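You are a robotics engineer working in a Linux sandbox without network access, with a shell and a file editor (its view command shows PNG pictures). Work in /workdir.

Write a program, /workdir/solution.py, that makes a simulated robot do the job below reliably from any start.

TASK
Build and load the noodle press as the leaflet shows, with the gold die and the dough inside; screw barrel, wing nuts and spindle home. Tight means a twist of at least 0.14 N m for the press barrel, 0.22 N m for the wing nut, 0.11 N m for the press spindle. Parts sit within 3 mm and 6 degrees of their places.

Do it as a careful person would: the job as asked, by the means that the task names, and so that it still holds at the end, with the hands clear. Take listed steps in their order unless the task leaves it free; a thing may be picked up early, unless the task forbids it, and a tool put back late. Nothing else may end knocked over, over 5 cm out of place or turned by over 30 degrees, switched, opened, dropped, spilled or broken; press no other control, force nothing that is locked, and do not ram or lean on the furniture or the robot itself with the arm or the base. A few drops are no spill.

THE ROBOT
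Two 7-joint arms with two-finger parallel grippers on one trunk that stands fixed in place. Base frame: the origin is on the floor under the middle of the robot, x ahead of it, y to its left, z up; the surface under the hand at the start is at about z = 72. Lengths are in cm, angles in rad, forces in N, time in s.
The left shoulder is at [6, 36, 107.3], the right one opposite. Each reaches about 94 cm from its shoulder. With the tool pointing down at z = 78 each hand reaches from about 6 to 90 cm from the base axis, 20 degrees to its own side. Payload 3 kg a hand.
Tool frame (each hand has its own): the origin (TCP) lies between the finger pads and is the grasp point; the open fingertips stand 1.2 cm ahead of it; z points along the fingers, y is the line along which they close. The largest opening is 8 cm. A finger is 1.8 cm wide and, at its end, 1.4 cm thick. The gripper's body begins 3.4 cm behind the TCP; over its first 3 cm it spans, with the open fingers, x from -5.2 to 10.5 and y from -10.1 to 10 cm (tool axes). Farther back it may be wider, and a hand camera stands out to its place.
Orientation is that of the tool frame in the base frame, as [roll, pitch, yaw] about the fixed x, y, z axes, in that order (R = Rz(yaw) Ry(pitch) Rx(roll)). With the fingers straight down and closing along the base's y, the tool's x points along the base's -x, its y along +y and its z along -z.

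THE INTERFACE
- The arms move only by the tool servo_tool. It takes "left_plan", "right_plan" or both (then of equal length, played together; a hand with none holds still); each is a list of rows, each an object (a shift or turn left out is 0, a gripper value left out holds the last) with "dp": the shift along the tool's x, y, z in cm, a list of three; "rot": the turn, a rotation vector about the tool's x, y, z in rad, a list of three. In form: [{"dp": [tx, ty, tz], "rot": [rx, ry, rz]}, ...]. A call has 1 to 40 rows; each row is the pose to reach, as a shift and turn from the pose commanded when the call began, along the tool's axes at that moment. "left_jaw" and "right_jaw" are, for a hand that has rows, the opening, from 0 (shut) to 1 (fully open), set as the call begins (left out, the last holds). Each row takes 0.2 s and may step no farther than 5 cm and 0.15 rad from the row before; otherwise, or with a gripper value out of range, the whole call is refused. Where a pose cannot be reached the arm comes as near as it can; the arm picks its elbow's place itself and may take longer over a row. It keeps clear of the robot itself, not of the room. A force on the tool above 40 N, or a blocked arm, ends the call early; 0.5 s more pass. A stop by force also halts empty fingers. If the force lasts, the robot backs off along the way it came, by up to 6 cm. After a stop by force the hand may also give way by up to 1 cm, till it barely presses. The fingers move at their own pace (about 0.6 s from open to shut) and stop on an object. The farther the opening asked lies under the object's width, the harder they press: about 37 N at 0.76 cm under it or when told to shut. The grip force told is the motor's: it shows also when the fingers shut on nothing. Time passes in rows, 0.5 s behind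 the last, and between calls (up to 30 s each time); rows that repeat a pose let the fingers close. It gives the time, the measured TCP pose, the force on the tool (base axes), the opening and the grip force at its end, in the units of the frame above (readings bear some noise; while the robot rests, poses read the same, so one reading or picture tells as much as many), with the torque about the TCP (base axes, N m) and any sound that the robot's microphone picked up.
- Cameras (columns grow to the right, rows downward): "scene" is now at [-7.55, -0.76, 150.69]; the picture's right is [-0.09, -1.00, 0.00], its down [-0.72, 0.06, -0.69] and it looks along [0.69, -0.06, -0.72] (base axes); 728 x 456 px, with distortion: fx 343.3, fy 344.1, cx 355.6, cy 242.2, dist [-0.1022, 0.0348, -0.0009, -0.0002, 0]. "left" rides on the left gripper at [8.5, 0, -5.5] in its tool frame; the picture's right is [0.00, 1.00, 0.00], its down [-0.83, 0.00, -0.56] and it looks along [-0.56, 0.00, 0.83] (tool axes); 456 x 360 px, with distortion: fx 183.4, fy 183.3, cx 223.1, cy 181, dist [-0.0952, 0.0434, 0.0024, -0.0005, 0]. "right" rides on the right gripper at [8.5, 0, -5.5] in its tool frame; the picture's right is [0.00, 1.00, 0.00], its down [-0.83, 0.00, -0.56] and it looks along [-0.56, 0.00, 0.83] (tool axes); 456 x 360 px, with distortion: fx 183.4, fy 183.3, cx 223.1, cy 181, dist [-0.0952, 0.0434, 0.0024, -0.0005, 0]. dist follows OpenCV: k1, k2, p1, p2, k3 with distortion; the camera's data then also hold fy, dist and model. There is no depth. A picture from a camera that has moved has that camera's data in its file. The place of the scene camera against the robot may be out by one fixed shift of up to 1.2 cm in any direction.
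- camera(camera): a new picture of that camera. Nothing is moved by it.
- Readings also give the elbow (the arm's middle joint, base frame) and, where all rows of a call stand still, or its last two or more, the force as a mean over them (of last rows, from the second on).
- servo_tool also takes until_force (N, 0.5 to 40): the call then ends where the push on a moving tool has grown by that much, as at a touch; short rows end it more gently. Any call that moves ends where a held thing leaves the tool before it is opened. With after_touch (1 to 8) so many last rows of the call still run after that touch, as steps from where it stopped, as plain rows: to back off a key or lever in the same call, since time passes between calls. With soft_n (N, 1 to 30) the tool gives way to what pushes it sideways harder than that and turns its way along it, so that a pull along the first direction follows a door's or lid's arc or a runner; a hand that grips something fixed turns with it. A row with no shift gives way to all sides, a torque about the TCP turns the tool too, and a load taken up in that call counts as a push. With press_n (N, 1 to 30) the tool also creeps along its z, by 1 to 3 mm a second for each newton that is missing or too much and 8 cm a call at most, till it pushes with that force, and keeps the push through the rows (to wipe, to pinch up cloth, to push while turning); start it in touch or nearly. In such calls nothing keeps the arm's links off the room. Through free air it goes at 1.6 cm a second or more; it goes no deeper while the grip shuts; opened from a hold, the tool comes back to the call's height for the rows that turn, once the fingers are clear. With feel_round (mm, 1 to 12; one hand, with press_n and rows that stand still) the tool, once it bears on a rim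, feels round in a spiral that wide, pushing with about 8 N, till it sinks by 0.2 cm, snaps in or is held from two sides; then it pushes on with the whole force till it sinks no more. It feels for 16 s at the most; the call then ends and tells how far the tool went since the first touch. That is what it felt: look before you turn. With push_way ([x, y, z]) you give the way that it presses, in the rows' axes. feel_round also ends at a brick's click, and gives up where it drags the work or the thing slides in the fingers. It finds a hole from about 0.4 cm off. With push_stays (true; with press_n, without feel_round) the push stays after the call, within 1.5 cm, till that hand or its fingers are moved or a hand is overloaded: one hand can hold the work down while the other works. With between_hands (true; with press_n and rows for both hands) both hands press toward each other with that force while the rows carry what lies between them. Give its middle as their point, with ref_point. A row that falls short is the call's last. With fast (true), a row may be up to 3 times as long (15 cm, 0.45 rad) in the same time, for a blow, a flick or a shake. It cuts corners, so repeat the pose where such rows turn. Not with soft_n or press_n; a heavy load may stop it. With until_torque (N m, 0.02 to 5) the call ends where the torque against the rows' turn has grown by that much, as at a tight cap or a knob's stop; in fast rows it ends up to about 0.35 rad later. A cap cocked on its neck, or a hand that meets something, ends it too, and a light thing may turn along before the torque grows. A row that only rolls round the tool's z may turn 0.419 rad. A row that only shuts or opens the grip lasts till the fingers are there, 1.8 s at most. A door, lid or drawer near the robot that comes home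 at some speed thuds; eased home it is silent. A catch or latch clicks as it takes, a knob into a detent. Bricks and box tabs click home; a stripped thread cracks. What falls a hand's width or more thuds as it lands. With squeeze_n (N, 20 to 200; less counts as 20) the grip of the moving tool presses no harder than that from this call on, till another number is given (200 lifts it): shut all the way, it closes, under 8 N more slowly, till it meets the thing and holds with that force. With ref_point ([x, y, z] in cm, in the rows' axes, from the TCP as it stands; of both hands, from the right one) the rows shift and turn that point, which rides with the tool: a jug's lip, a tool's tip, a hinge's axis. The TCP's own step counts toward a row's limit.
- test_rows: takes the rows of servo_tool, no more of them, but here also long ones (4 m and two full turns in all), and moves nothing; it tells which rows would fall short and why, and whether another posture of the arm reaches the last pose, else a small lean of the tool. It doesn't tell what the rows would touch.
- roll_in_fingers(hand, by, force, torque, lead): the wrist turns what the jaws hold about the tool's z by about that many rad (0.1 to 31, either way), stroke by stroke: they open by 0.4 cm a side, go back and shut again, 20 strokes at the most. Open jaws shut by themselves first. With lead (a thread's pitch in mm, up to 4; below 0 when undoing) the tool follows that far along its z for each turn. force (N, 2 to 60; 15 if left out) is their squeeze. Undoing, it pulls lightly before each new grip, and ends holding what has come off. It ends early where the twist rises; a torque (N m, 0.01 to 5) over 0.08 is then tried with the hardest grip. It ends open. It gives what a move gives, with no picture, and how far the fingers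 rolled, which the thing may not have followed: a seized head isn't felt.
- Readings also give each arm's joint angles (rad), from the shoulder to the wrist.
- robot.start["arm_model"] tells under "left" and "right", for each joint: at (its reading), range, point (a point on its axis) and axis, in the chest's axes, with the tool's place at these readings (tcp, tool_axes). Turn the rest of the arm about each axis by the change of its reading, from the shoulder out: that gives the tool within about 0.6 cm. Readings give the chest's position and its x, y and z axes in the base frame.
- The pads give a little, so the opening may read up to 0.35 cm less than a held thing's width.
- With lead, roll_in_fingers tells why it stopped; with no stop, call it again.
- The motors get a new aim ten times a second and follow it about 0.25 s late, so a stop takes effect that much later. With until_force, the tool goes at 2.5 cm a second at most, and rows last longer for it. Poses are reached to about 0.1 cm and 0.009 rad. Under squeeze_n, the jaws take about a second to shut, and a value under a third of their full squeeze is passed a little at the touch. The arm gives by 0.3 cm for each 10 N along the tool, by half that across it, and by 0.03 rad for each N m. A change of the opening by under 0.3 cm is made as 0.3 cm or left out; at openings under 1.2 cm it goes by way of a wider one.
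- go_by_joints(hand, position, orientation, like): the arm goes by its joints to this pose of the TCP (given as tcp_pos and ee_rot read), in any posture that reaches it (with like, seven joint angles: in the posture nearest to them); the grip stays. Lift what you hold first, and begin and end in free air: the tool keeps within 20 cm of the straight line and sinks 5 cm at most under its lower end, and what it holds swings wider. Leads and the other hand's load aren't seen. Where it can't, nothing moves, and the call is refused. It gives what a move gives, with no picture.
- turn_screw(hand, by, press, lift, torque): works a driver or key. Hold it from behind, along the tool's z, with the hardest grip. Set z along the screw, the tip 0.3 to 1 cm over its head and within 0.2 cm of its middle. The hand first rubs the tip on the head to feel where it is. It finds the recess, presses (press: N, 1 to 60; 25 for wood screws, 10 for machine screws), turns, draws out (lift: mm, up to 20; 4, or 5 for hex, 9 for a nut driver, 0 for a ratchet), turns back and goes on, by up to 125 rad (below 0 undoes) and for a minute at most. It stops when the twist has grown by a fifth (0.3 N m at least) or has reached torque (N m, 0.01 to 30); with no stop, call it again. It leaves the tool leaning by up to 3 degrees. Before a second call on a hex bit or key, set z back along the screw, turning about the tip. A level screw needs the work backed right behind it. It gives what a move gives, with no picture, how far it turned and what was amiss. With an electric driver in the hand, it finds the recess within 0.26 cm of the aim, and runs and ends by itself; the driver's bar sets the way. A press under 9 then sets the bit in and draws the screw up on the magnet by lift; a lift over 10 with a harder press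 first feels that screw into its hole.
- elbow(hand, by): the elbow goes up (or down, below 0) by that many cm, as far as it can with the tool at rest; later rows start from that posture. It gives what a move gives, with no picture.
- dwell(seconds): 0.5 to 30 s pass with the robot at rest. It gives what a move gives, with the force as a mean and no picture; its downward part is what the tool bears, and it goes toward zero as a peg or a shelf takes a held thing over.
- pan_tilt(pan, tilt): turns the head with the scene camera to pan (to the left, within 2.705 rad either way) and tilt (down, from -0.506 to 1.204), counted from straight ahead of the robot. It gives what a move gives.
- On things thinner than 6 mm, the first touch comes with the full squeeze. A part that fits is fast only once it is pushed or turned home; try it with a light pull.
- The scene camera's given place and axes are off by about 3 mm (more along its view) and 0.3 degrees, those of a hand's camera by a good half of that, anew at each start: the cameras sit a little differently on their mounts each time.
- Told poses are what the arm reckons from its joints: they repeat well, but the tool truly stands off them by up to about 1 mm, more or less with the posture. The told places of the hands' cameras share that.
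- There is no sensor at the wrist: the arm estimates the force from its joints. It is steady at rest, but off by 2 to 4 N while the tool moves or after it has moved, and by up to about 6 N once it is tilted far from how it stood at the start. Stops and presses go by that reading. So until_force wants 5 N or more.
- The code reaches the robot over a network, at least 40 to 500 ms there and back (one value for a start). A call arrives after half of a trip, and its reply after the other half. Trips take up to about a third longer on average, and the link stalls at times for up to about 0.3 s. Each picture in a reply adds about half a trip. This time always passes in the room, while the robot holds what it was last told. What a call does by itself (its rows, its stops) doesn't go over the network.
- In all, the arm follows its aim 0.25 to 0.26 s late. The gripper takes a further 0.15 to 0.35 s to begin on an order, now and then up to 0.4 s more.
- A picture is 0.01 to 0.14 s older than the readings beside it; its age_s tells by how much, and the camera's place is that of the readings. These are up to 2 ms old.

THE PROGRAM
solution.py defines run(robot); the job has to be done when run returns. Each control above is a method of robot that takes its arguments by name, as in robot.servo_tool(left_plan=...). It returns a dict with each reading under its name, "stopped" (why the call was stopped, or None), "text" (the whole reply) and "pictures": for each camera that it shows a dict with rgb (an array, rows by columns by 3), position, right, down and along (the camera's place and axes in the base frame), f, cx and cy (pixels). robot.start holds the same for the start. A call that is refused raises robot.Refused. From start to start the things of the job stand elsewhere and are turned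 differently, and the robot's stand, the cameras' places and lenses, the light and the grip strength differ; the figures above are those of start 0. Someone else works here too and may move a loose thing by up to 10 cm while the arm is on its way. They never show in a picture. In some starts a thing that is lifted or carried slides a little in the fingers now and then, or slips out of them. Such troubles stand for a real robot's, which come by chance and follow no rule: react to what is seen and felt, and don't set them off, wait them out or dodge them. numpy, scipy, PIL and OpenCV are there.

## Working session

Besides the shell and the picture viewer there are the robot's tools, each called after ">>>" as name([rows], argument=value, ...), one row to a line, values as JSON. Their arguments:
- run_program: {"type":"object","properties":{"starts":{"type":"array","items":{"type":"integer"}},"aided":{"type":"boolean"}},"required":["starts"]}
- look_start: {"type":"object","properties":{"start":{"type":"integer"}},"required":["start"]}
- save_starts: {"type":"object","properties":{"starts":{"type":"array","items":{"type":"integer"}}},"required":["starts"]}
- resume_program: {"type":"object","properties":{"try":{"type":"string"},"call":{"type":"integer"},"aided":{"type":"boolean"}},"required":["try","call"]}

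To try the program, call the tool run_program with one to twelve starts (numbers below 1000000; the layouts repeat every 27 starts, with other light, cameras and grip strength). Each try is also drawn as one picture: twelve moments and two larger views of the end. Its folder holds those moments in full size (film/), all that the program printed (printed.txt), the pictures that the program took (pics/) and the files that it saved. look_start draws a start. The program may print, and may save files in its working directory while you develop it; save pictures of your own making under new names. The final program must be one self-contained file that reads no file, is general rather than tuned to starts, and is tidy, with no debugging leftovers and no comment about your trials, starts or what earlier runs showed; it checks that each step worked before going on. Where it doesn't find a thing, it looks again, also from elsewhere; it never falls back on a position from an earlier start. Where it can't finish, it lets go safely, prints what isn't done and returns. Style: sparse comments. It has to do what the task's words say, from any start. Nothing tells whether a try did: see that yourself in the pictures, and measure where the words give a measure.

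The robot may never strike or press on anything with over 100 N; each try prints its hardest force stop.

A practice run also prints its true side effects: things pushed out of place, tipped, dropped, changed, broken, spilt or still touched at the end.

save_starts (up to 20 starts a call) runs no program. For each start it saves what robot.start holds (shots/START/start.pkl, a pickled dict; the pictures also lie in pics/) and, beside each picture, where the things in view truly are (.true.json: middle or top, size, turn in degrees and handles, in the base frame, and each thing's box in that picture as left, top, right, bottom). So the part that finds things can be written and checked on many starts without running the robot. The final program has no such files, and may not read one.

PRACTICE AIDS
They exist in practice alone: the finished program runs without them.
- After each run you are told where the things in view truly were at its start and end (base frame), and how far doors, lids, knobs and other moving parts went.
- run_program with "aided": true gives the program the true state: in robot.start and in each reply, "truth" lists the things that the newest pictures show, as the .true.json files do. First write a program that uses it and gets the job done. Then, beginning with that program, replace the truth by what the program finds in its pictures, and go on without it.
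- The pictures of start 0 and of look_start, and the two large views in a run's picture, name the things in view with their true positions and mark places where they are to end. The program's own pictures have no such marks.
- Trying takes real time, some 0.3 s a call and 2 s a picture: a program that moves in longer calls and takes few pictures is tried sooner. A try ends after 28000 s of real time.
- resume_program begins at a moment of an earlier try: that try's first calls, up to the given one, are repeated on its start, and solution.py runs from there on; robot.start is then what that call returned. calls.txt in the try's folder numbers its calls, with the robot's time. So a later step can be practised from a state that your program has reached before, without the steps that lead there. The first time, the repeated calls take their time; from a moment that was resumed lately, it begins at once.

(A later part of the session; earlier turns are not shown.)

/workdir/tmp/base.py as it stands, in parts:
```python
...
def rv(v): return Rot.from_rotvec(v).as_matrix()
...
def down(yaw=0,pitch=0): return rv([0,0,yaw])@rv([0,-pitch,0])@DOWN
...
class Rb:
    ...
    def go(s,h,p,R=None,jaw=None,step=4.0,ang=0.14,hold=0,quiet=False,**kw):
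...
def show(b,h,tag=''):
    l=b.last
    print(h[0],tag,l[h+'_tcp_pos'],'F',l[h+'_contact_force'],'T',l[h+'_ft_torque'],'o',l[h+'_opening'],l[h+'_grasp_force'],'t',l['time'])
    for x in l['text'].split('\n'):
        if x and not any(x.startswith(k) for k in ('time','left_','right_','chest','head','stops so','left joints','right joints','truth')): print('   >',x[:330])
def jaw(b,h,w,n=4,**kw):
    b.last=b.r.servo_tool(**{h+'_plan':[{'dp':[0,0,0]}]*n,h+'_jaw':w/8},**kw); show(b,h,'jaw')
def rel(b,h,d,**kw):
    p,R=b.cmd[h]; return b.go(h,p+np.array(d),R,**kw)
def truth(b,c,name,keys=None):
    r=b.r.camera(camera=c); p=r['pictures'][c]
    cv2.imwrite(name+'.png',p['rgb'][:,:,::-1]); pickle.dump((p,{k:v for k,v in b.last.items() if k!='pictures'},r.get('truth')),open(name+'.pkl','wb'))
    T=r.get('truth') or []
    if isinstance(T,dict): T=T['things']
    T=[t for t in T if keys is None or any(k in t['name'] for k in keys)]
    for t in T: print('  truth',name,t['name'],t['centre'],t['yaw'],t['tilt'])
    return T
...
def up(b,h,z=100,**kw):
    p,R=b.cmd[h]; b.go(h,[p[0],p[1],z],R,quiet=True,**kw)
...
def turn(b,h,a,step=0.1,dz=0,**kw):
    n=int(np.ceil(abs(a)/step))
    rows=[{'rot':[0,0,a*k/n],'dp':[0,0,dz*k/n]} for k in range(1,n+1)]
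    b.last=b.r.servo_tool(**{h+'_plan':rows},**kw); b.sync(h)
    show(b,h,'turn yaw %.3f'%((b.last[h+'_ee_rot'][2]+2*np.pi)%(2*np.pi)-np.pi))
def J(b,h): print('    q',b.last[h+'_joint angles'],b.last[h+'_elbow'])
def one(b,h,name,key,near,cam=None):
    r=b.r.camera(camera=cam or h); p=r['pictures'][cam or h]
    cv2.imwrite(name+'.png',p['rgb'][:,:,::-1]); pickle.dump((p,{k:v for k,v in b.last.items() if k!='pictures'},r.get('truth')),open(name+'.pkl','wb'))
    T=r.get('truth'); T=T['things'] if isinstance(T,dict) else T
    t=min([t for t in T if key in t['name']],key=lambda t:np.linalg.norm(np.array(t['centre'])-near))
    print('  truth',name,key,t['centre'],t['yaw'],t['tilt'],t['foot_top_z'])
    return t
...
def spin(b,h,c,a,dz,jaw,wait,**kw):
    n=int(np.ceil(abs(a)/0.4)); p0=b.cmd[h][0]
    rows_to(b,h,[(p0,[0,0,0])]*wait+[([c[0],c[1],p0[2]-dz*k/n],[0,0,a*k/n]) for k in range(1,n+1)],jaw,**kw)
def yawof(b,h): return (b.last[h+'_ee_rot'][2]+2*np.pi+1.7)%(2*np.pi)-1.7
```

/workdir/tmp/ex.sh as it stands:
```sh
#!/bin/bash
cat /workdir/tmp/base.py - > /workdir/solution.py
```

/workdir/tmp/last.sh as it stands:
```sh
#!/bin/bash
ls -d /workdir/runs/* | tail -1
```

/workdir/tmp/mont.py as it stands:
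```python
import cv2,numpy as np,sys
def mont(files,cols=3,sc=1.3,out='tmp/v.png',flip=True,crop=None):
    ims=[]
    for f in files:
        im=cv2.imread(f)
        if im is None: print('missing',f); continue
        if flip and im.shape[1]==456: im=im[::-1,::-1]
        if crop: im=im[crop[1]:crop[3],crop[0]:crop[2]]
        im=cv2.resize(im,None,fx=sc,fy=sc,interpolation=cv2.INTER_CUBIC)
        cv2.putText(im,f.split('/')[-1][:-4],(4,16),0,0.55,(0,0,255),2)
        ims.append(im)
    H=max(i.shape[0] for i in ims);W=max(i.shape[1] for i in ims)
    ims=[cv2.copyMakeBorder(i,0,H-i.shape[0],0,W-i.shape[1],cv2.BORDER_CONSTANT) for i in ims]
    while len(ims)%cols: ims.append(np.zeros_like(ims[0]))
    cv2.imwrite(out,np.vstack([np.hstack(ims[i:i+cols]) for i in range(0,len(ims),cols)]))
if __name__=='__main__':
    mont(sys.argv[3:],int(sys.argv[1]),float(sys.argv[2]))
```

```bash
cd /workdir; d=$(tmp/last.sh); cat $d/printed.txt; tail -1 $d/calls.txt;  python3 tmp/mont.py 3 1.3 $d/{a0,a1,s0}.png
```

```text
r go e=[0.05 0.02 0.06] [-0.002 -0.     0.   ] [77.6, -14.87, 92.06] F [0.0, -0.8, -0.5] T [0.09, -0.04, -0.18] o 3.74 24.7 t 591.7
   > stopped in row 9 (right hand): the force on the tool changed by as much as was asked; the commanded pose now lies on the row's line, as far along as the tool got
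r turn yaw -1.306 [77.56, -14.89, 91.93] F [-3.8, -2.1, 5.8] T [-0.01, -0.09, -0.16] o 3.74 25.0 t 595.5
r jaw [77.56, -14.89, 91.93] F [-2.0, -0.7, -0.2] T [-0.01, -0.22, -0.16] o 5.04 0.0 t 597.4
r fwd 0 2.86 [77.57, -14.88, 91.29] F [-2.8, 0.6, -0.8] T [0.07, -0.02, -0.26] o 1.64 6.3 t 606.3
r fwd 1 2.86 [77.63, -14.91, 91.31] F [-2.0, 0.3, -0.3] T [-0.03, -0.07, -0.11] o 1.96 0.4 t 613.5
r fwd 2 2.86 [77.66, -14.96, 91.26] F [-1.7, -0.7, -0.2] T [0.0, -0.12, -0.26] o 1.86 0.5 t 620.0
r fwd 3 2.86 [77.6, -14.91, 91.14] F [-1.6, 1.9, -2.3] T [0.09, -0.06, -0.26] o 1.9 0.8 t 626.4
r fwd 4 -0.40 [77.57, -14.82, 91.14] F [-1.6, -0.9, -0.6] T [0.25, -0.01, -0.32] o 1.92 0.0 t 632.4
   > stopped in row 5 (right hand): the torque grew by the amount asked; the commanded pose is now the measured one
  truth a0 wing [77.6, -15.0, 90.9] -176.0 0 [89.8, 91.9]
r jaw [77.57, -14.89, 91.12] F [1.1, -0.2, -0.6] T [0.2, 0.12, -0.23] o 1.52 24.9 t 634.4
r turn yaw 2.702 [77.58, -14.89, 91.12] F [-0.6, -0.4, -0.1] T [0.17, 0.11, -0.17] o 1.52 24.9 t 635.2
r turn yaw 2.666 [77.58, -14.89, 91.12] F [-0.5, -0.3, 0.1] T [0.05, 0.2, -0.03] o 1.52 25.6 t 636.0
r turn yaw 2.620 [77.58, -14.9, 91.12] F [-0.7, 0.4, -2.3] T [-0.24, -0.09, -0.09] o 1.52 24.7 t 636.8
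  truth a1 wing [77.6, -15.0, 90.9] 176.0 0 [89.8, 91.9]
r turn yaw 2.582 [77.58, -14.9, 91.12] F [0.1, -2.7, -1.1] T [0.35, -0.12, -0.04] o 1.52 25.2 t 637.8
r turn yaw 2.542 [77.58, -14.9, 91.11] F [-0.6, -1.3, -1.5] T [0.08, -0.18, -0.04] o 1.52 25.0 t 638.6
r turn yaw 2.502 [77.58, -14.9, 91.11] F [-0.1, -0.9, -0.8] T [0.04, 0.13, -0.18] o 1.52 25.1 t 639.4
  truth a1 wing [77.6, -15.0, 90.9] 169.0 0 [89.8, 91.9]
r turn yaw 2.465 [77.58, -14.9, 91.11] F [-1.0, -0.7, -0.4] T [0.11, 0.03, 0.02] o 1.52 25.2 t 640.4
r turn yaw 2.425 [77.58, -14.9, 91.11] F [-2.0, -0.1, -0.8] T [0.08, -0.2, 0.11] o 1.52 26.0 t 641.2
r turn yaw 2.385 [77.57, -14.9, 91.11] F [-0.5, -1.6, -0.5] T [0.24, -0.12, -0.21] o 1.52 24.8 t 642.0
  truth a1 wing [77.6, -15.0, 90.9] 162.0 0 [89.8, 91.9]
r turn yaw 2.344 [77.57, -14.9, 91.11] F [-0.8, -1.6, -2.1] T [0.09, -0.13, -0.06] o 1.52 24.7 t 643.0
r turn yaw 2.299 [77.57, -14.9, 91.11] F [-0.2, -0.8, -0.3] T [-0.04, 0.03, -0.15] o 1.52 25.7 t 643.8
r turn yaw 2.266 [77.57, -14.9, 91.11] F [0.3, -1.4, -0.7] T [0.01, 0.06, -0.15] o 1.52 24.8 t 644.6
  truth a1 wing [77.6, -15.0, 90.9] 155.0 0 [89.8, 91.9]
r jaw [77.57, -14.9, 91.11] F [0.7, -0.2, -0.6] T [0.02, 0.2, -0.07] o 5.02 0.1 t 646.6
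r go e=[-0.18 -0.03  0.04] [-0.     0.001 -0.005] [86.87, -45.36, 83.94] F [-0.5, -0.9, 0.5] T [0.02, -0.16, -0.17] o 6.52 0.1 t 655.7
  truth s0 press spindle [88.8, -43.4, 73.9] 33.0 90
    q [-0.335, 1.002, 0.29, 1.293, -0.422, 0.499, -2.032] [35.92, -43.91, 117.69]
407 655.8 s camera
```

View /workdir/tmp/v.png

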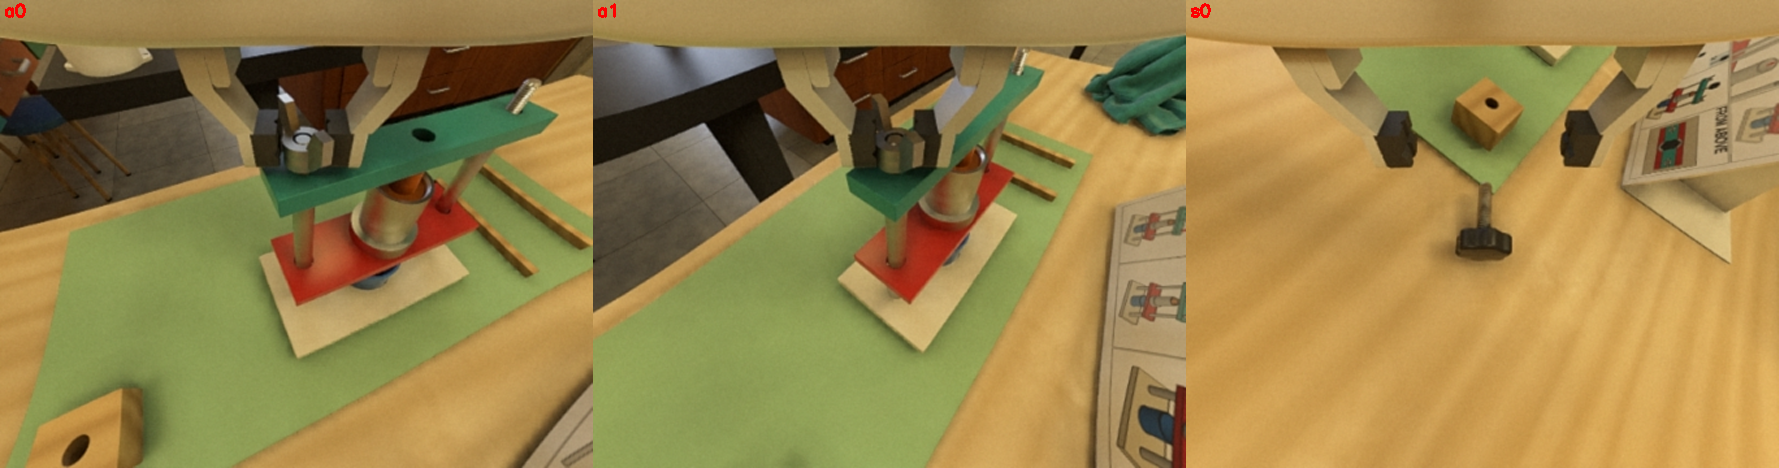

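```bash
cd /workdir; tmp/ex.sh <<'E'
def run(robot):
    b=Rb(robot); h='right'; S=np.array([77.6,-15,92])
    b.go(h,[77.55,-14.89,93.2],quiet=True)
    rel(b,h,[0,0,-1.2],step=0.15,until_force=6)
    turn(b,h,4.6,step=0.4,dz=0.1,press_n=4)
    c=[77.6,-15.0]
    jaw(b,h,5.0,n=2,squeeze_n=20); b.go(h,[77.6,-15,91.65],down(3.3-4.6),quiet=True)
    spin(b,h,c,-(np.pi+1.57),0,None,0)
    for k in range(14):
        spin(b,h,c,np.pi+(0.55 if k==0 else 0),0.06,1.9,3,until_torque=0.8); show(b,h,'fwd %d %.2f'%(k,yawof(b,h)-np.pi))
        if b.last['stopped'] or b.last[h+'_opening']>2.2: break
        spin(b,h,c,-np.pi,0,4.7,3)
    one(b,h,'a0','wing',S)
    jaw(b,h,0)
    for j in range(8):
        turn(b,h,0.05)
        if j%4==3: one(b,h,'a1','wing',S)
    jaw(b,h,5); up(b,h,102)
    ez=np.array([0,0,1.]); c=np.array([88.8,-43.4,73.95]); y=np.radians(33); u=np.array([np.sin(y),-np.cos(y),0]); w=np.array([np.cos(y),np.sin(y),0])
    b.go(h,[75,-40,100],down(0),jaw=6.5,quiet=True)
    g=c+2.35*u+[0,0,0.3]; R=rv(-w*0.5)@down(y-np.pi/2)
    b.go(h,g+[-1,0,6],R); truth(b,h,'s0',['spindle']); J(b,h)
    b.go(h,g,step=0.5,until_force=7); jaw(b,h,0); one(b,h,'s1','spindle',c)
    b.go(h,g+[-3,0,8]); 
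    D=rv(ez*(0-y)); b.go(h,[64,-36,82],D@R); b.go(h,[64,-36,76],quiet=True); rel(b,h,[0,0,-1.6],step=0.2,until_force=6); jaw(b,h,6.5); up(b,h,84)
    t=one(b,h,'s2','spindle',c); c=np.array(t['centre']); y=np.radians(t['yaw']); u=np.array([np.sin(y),-np.cos(y),0]); w=np.array([np.cos(y),np.sin(y),0])
    R=rv(w*np.radians(47))@down(y-np.pi/2); g=c+2.4*u+[0,0,0.2]
    b.go(h,g+[0,0,6],R); b.go(h,g,step=0.5,until_force=7); jaw(b,h,0); one(b,h,'s3','spindle',c); up(b,h,88); t=one(b,h,'s4','spindle',c)
    Q=rv(-w*np.pi/2); R2=Q@R; 
    b.go(h,[70,-36,90],R2); R3=rv(ez*np.pi/2)@R2
    b.go(h,[78,-34,88],R3); J(b,h); t=one(b,h,'s5','spindle',c)
E
```

```text
(no output)
```

>>> resume_program(try="022_start43", call=369, aided=true)

```text
start 43: the program ran to its end; ended at 724 s after 63 calls; force stops 0; side effects: noodle dough broken; picture: runs/028_start43/film.png
truly, at the start (base frame, cm): press bridge middle [82.0, 13.5, 74.6], turned -90.0 degrees; round-hole die middle [64.0, 9.0, 73.1], turned -90.0 degrees; noodle cup middle [64.8, -37.9, 74.4], turned -3.0 degrees; noodle dough roll middle [67.9, -16.2, 74.2], turned 104.0 degrees; piston middle [74.8, -32.7, 74.1], turned -163.0 degrees; press yoke middle [73.0, 13.5, 74.4], turned -90.0 degrees; press barrel middle [80.1, -39.4, 75.5], turned -177.0 degrees; wing nut middle [69.3, 7.1, 73.4], turned -88.0 degrees; wing nut middle [69.3, -23.4, 73.4], turned 53.0 degrees; press spindle middle [88.8, -43.4, 73.9], turned 33.0 degrees; ribbon die middle [64.0, 17.0, 73.1], turned -90.0 degrees; noodle press kit board middle [73.0, -8.0, 73.7], turned -90.0 degrees; press stand middle [77.5, -8.0, 81.7], turned -90.0 degrees
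truly, at the end (base frame, cm): press bridge middle [77.6, -8.0, 80.0], turned -91.0 degrees; noodle cup middle [77.7, -8.1, 75.4], turned -3.0 degrees; piston middle [77.7, -7.9, 85.9], turned -73.0 degrees; press yoke middle [77.7, -8.0, 88.8], turned -90.0 degrees; press barrel middle [77.6, -8.0, 83.1], turned -178.0 degrees; wing nut middle [69.3, 7.4, 73.4], turned -88.0 degrees; wing nut middle [77.6, -15.0, 90.4], turned -3.0 degrees; press spindle middle [87.7, -43.9, 73.9], turned 32.0 degrees; ribbon die middle [64.1, 17.0, 73.1], turned -90.0 degrees; press stand middle [77.6, -8.0, 81.7], turned -90.0 degrees; noodle press kit board middle [73.1, -8.0, 73.7], turned -90.0 degrees; noodle press leaflet middle [105.9, -5.2, 85.3], turned -82.0 degrees
0.13] [ 0.003  0.    -0.027] [88.36, -45.65, 80.12] F [0.3, -2.0, -1.7] T [0.19, -0.11, 0.01] o 6.54 0.1 t 694.0
  truth s0 press spindle [88.8, -43.4, 73.9] 33.0 90
    q [0.227, 1.255, -0.517, 0.984, 0.065, 0.716, 1.087] [38.4, -32.71, 110.3]
r go e=[-1.   -0.23  1.3 ] [ 0.005 -0.001 -0.025] [89.08, -45.6, 75.55] F [0.1, -1.0, -1.3] T [-0.01, -0.17, 0.06] o 6.54 0.0 t 697.0
   > stopped in row 12 (right hand): the force on the tool changed by as much as was asked; the commanded pose now lies on the row's line, as far along as the tool got
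r jaw [89.22, -45.59, 76.08] F [-0.8, -1.1, 5.3] T [-0.21, -0.13, -0.22] o 3.54 16.9 t 699.3
  truth s1 spindle [88.1, -43.7, 73.9] 33.0 90 [72.0, 75.9]
r go e=[ 0.18  0.   -0.28] [0.001 0.003 0.003] [87.26, -45.37, 81.97] F [0.9, -1.2, -1.3] T [0.06, 0.14, -0.03] o 0.58 0.1 t 700.8
   > stopped in row 2 (right hand): the held thing left the tool; the commanded pose is now the measured one
r go e=[-0.02 -0.11  0.04] [-0.003 -0.005 -0.002] [63.98, -36.11, 82.04] F [0.9, -2.0, -2.3] T [0.02, 0.01, -0.09] o 0.0 6.0 t 702.8
r go e=[-0.03 -0.04  0.02] [-0.003 -0.001 -0.003] [63.97, -36.04, 74.42] F [0.9, -1.7, -2.1] T [0.13, 0.17, -0.2] o 0.0 6.3 t 706.0
r jaw [63.96, -36.05, 74.42] F [0.9, -1.7, -2.1] T [0.14, 0.17, -0.17] o 6.48 0.0 t 708.0
  truth s2 spindle [87.7, -43.9, 73.9] 32.0 90 [72.0, 75.9]
r go e=[-8.43  3.33  1.3 ] [-0.434 -0.126 -0.16 ] [80.54, -42.61, 81.4] F [-0.5, -1.1, 0.1] T [0.14, -0.19, -0.15] o 6.48 0.0 t 712.0
   > right hand out of reach, approached as far as the arm can: row 8 (row 8: the arm is stretched; short by 1.7 cm and 0.087 rad)
r go e=[-8.17  3.17  7.03] [ 0.002  0.001 -0.003] [80.8, -42.77, 81.13] F [-2.3, -1.3, 0.9] T [0.18, -0.25, -0.27] o 6.48 0.1 t 713.0
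   > right hand out of reach, approached as far as the arm can: row 2 (row 2: the arm is stretched; short by 0.6 cm and 0.0 rad)
r jaw [80.81, -42.75, 81.13] F [-2.2, -1.4, 1.0] T [0.18, -0.29, -0.27] o 0.0 20.0 t 716.2
  truth s3 spindle [87.7, -43.9, 73.9] 32.0 90 [72.0, 75.9]
  truth s4 spindle [87.7, -43.9, 73.9] 32.0 90 [72.0, 75.9]
r go e=[-0.06 -0.04  0.01] [0.005 0.003 0.002] [69.94, -36.04, 90.01] F [1.2, -1.7, -0.9] T [-0.18, -0.04, -0.15] o 0.0 19.8 t 720.3
r go e=[-0.07 -0.07  0.01] [0.    0.004 0.005] [77.93, -34.07, 88.01] F [-0.8, -1.9, 0.9] T [-0.04, 0.03, -0.21] o 0.0 19.0 t 723.8
    q [-0.932, 1.073, 0.944, 1.817, -1.136, 0.159, 0.012] [29.29, -56.18, 118.1]
  truth s5 spindle [87.7, -43.9, 73.9] 32.0 90 [72.0, 75.9]
```

```bash
cd /workdir; d=$(tmp/last.sh); cat $d/printed.txt; tail -1 $d/calls.txt;  python3 tmp/mont.py 4 1.0 $d/{a0,a1,s0,s1,s2,s3,s4,s5}.png
```

```text
r go e=[0.05 0.02 0.06] [-0.002 -0.     0.   ] [77.6, -14.87, 92.06] F [-2.1, -0.5, 0.6] T [0.01, -0.1, -0.14] o 3.76 24.7 t 591.5
r turn yaw -1.301 [77.56, -14.89, 91.93] F [-2.5, -1.9, 3.3] T [0.14, -0.13, -0.02] o 3.74 25.0 t 595.4
r jaw [77.56, -14.89, 91.93] F [-0.9, -0.7, -1.9] T [0.17, -0.22, -0.02] o 5.04 0.0 t 597.2
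r fwd 0 -0.29 [77.61, -14.97, 91.32] F [-1.1, 0.8, -3.2] T [0.16, -0.15, -0.18] o 1.86 0.9 t 605.3
r fwd 1 -0.28 [77.63, -15.01, 91.31] F [-2.0, -1.1, -0.5] T [0.09, -0.18, -0.13] o 1.92 0.0 t 612.8
r fwd 2 -0.28 [77.63, -14.96, 91.25] F [-1.0, 0.4, 0.1] T [0.28, 0.02, -0.16] o 1.98 1.6 t 619.8
r fwd 3 -0.28 [77.58, -14.95, 91.11] F [-1.3, -1.1, -2.0] T [0.29, -0.14, -0.32] o 1.9 0.5 t 626.6
r fwd 4 -0.28 [77.65, -15.05, 91.06] F [-0.4, -0.7, -0.6] T [0.02, -0.02, -0.33] o 1.92 0.0 t 634.2
r fwd 5 -0.28 [77.64, -14.97, 91.04] F [-2.5, 1.1, -0.9] T [0.09, -0.02, 0.08] o 1.92 0.2 t 641.0
r fwd 6 -0.29 [77.67, -14.97, 91.01] F [-2.4, 1.0, -2.5] T [-0.18, -0.08, -0.24] o 1.94 0.6 t 647.8
r fwd 7 -0.28 [77.65, -14.96, 90.92] F [-2.3, 0.0, -1.0] T [-0.11, -0.11, -0.14] o 1.92 0.9 t 655.2
r fwd 8 -0.28 [77.68, -15.02, 90.84] F [1.1, -1.7, -1.1] T [0.34, 0.19, -0.15] o 1.92 0.6 t 662.9
r fwd 9 -0.28 [77.64, -15.12, 90.79] F [-1.2, 1.4, -0.3] T [-0.12, 0.11, -0.06] o 1.94 0.5 t 670.9
r fwd 10 -0.28 [77.62, -14.93, 90.72] F [-2.2, 0.5, -1.6] T [0.21, -0.02, 0.16] o 1.68 11.7 t 677.9
   > stopped in row 11 (right hand): the held thing left the tool; the commanded pose is now the measured one
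  truth a0 wing [77.7, -15.0, 90.4] 19.0 0 [89.4, 91.5]
r jaw [77.61, -14.94, 90.72] F [-1.3, -1.1, -1.3] T [0.21, -0.02, 0.17] o 1.64 22.3 t 679.5
r turn yaw -0.318 [77.61, -14.94, 90.72] F [0.0, -0.5, -1.9] T [-0.08, 0.01, 0.13] o 1.64 21.4 t 680.3
r turn yaw -0.365 [77.61, -14.94, 90.72] F [0.3, -2.4, -0.3] T [0.07, 0.03, 0.42] o 1.62 22.1 t 681.1
r turn yaw -0.416 [77.61, -14.94, 90.72] F [-0.1, -1.0, -0.9] T [0.15, 0.03, 0.37] o 1.62 21.9 t 681.9
r turn yaw -0.463 [77.6, -14.94, 90.72] F [-2.3, -1.1, -0.9] T [0.14, -0.3, 0.31] o 1.64 21.3 t 682.7
  truth a1 wing [77.7, -15.0, 90.4] 8.0 0 [89.4, 91.5]
r turn yaw -0.510 [77.6, -14.94, 90.72] F [-1.9, -1.8, -1.5] T [0.11, -0.26, 0.39] o 1.64 21.5 t 683.7
r turn yaw -0.561 [77.6, -14.94, 90.72] F [-1.1, -1.2, -2.2] T [0.07, -0.04, 0.6] o 1.64 21.9 t 684.5
r turn yaw -0.611 [77.59, -14.94, 90.72] F [-0.1, -2.0, -2.4] T [0.1, -0.08, 0.6] o 1.64 21.6 t 685.3
r turn yaw -0.655 [77.59, -14.94, 90.72] F [-1.2, -1.2, -1.3] T [0.15, -0.15, 0.53] o 1.64 22.6 t 686.1
  truth a1 wing [77.6, -15.0, 90.4] -2.0 0 [89.4, 91.5]
r jaw [77.59, -14.94, 90.71] F [-0.9, 0.1, -0.8] T [0.1, -0.12, -0.16] o 5.04 0.0 t 688.3
r go e=[-0.72 -0.28 -0.13] [ 0.003  0.    -0.027] [88.36, -45.65, 80.12] F [0.3, -2.0, -1.7] T [0.19, -0.11, 0.01] o 6.54 0.1 t 694.0
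  truth s0 press spindle [88.8, -43.4, 73.9] 33.0 90
    q [0.227, 1.255, -0.517, 0.984, 0.065, 0.716, 1.087] [38.4, -32.71, 110.3]
r go e=[-1.   -0.23  1.3 ] [ 0.005 -0.001 -0.025] [89.08, -45.6, 75.55] F [0.1, -1.0, -1.3] T [-0.01, -0.17, 0.06] o 6.54 0.0 t 697.0
   > stopped in row 12 (right hand): the force on the tool changed by as much as was asked; the commanded pose now lies on the row's line, as far along as the tool got
r jaw [89.22, -45.59, 76.08] F [-0.8, -1.1, 5.3] T [-0.21, -0.13, -0.22] o 3.54 16.9 t 699.3
  truth s1 spindle [88.1, -43.7, 73.9] 33.0 90 [72.0, 75.9]
r go e=[ 0.18  0.   -0.28] [0.001 0.003 0.003] [87.26, -45.37, 81.97] F [0.9, -1.2, -1.3] T [0.06, 0.14, -0.03] o 0.58 0.1 t 700.8
   > stopped in row 2 (right hand): the held thing left the tool; the commanded pose is now the measured one
r go e=[-0.02 -0.11  0.04] [-0.003 -0.005 -0.002] [63.98, -36.11, 82.04] F [0.9, -2.0, -2.3] T [0.02, 0.01, -0.09] o 0.0 6.0 t 702.8
r go e=[-0.03 -0.04  0.02] [-0.003 -0.001 -0.003] [63.97, -36.04, 74.42] F [0.9, -1.7, -2.1] T [0.13, 0.17, -0.2] o 0.0 6.3 t 706.0
r jaw [63.96, -36.05, 74.42] F [0.9, -1.7, -2.1] T [0.14, 0.17, -0.17] o 6.48 0.0 t 708.0
  truth s2 spindle [87.7, -43.9, 73.9] 32.0 90 [72.0, 75.9]
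r go e=[-8.43  3.33  1.3 ] [-0.434 -0.126 -0.16 ] [80.54, -42.61, 81.4] F [-0.5, -1.1, 0.1] T [0.14, -0.19, -0.15] o 6.48 0.0 t 712.0
   > right hand out of reach, approached as far as the arm can: row 8 (row 8: the arm is stretched; short by 1.7 cm and 0.087 rad)
r go e=[-8.17  3.17  7.03] [ 0.002  0.001 -0.003] [80.8, -42.77, 81.13] F [-2.3, -1.3, 0.9] T [0.18, -0.25, -0.27] o 6.48 0.1 t 713.0
   > right hand out of reach, approached as far as the arm can: row 2 (row 2: the arm is stretched; short by 0.6 cm and 0.0 rad)
r jaw [80.81, -42.75, 81.13] F [-2.2, -1.4, 1.0] T [0.18, -0.29, -0.27] o 0.0 20.0 t 716.2
  truth s3 spindle [87.7, -43.9, 73.9] 32.0 90 [72.0, 75.9]
  truth s4 spindle [87.7, -43.9, 73.9] 32.0 90 [72.0, 75.9]
r go e=[-0.06 -0.04  0.01] [0.005 0.003 0.002] [69.94, -36.04, 90.01] F [1.2, -1.7, -0.9] T [-0.18, -0.04, -0.15] o 0.0 19.8 t 720.3
r go e=[-0.07 -0.07  0.01] [0.    0.004 0.005] [77.93, -34.07, 88.01] F [-0.8, -1.9, 0.9] T [-0.04, 0.03, -0.21] o 0.0 19.0 t 723.8
    q [-0.932, 1.073, 0.944, 1.817, -1.136, 0.159, 0.012] [29.29, -56.18, 118.1]
  truth s5 spindle [87.7, -43.9, 73.9] 32.0 90 [72.0, 75.9]
432 723.9 s camera
```

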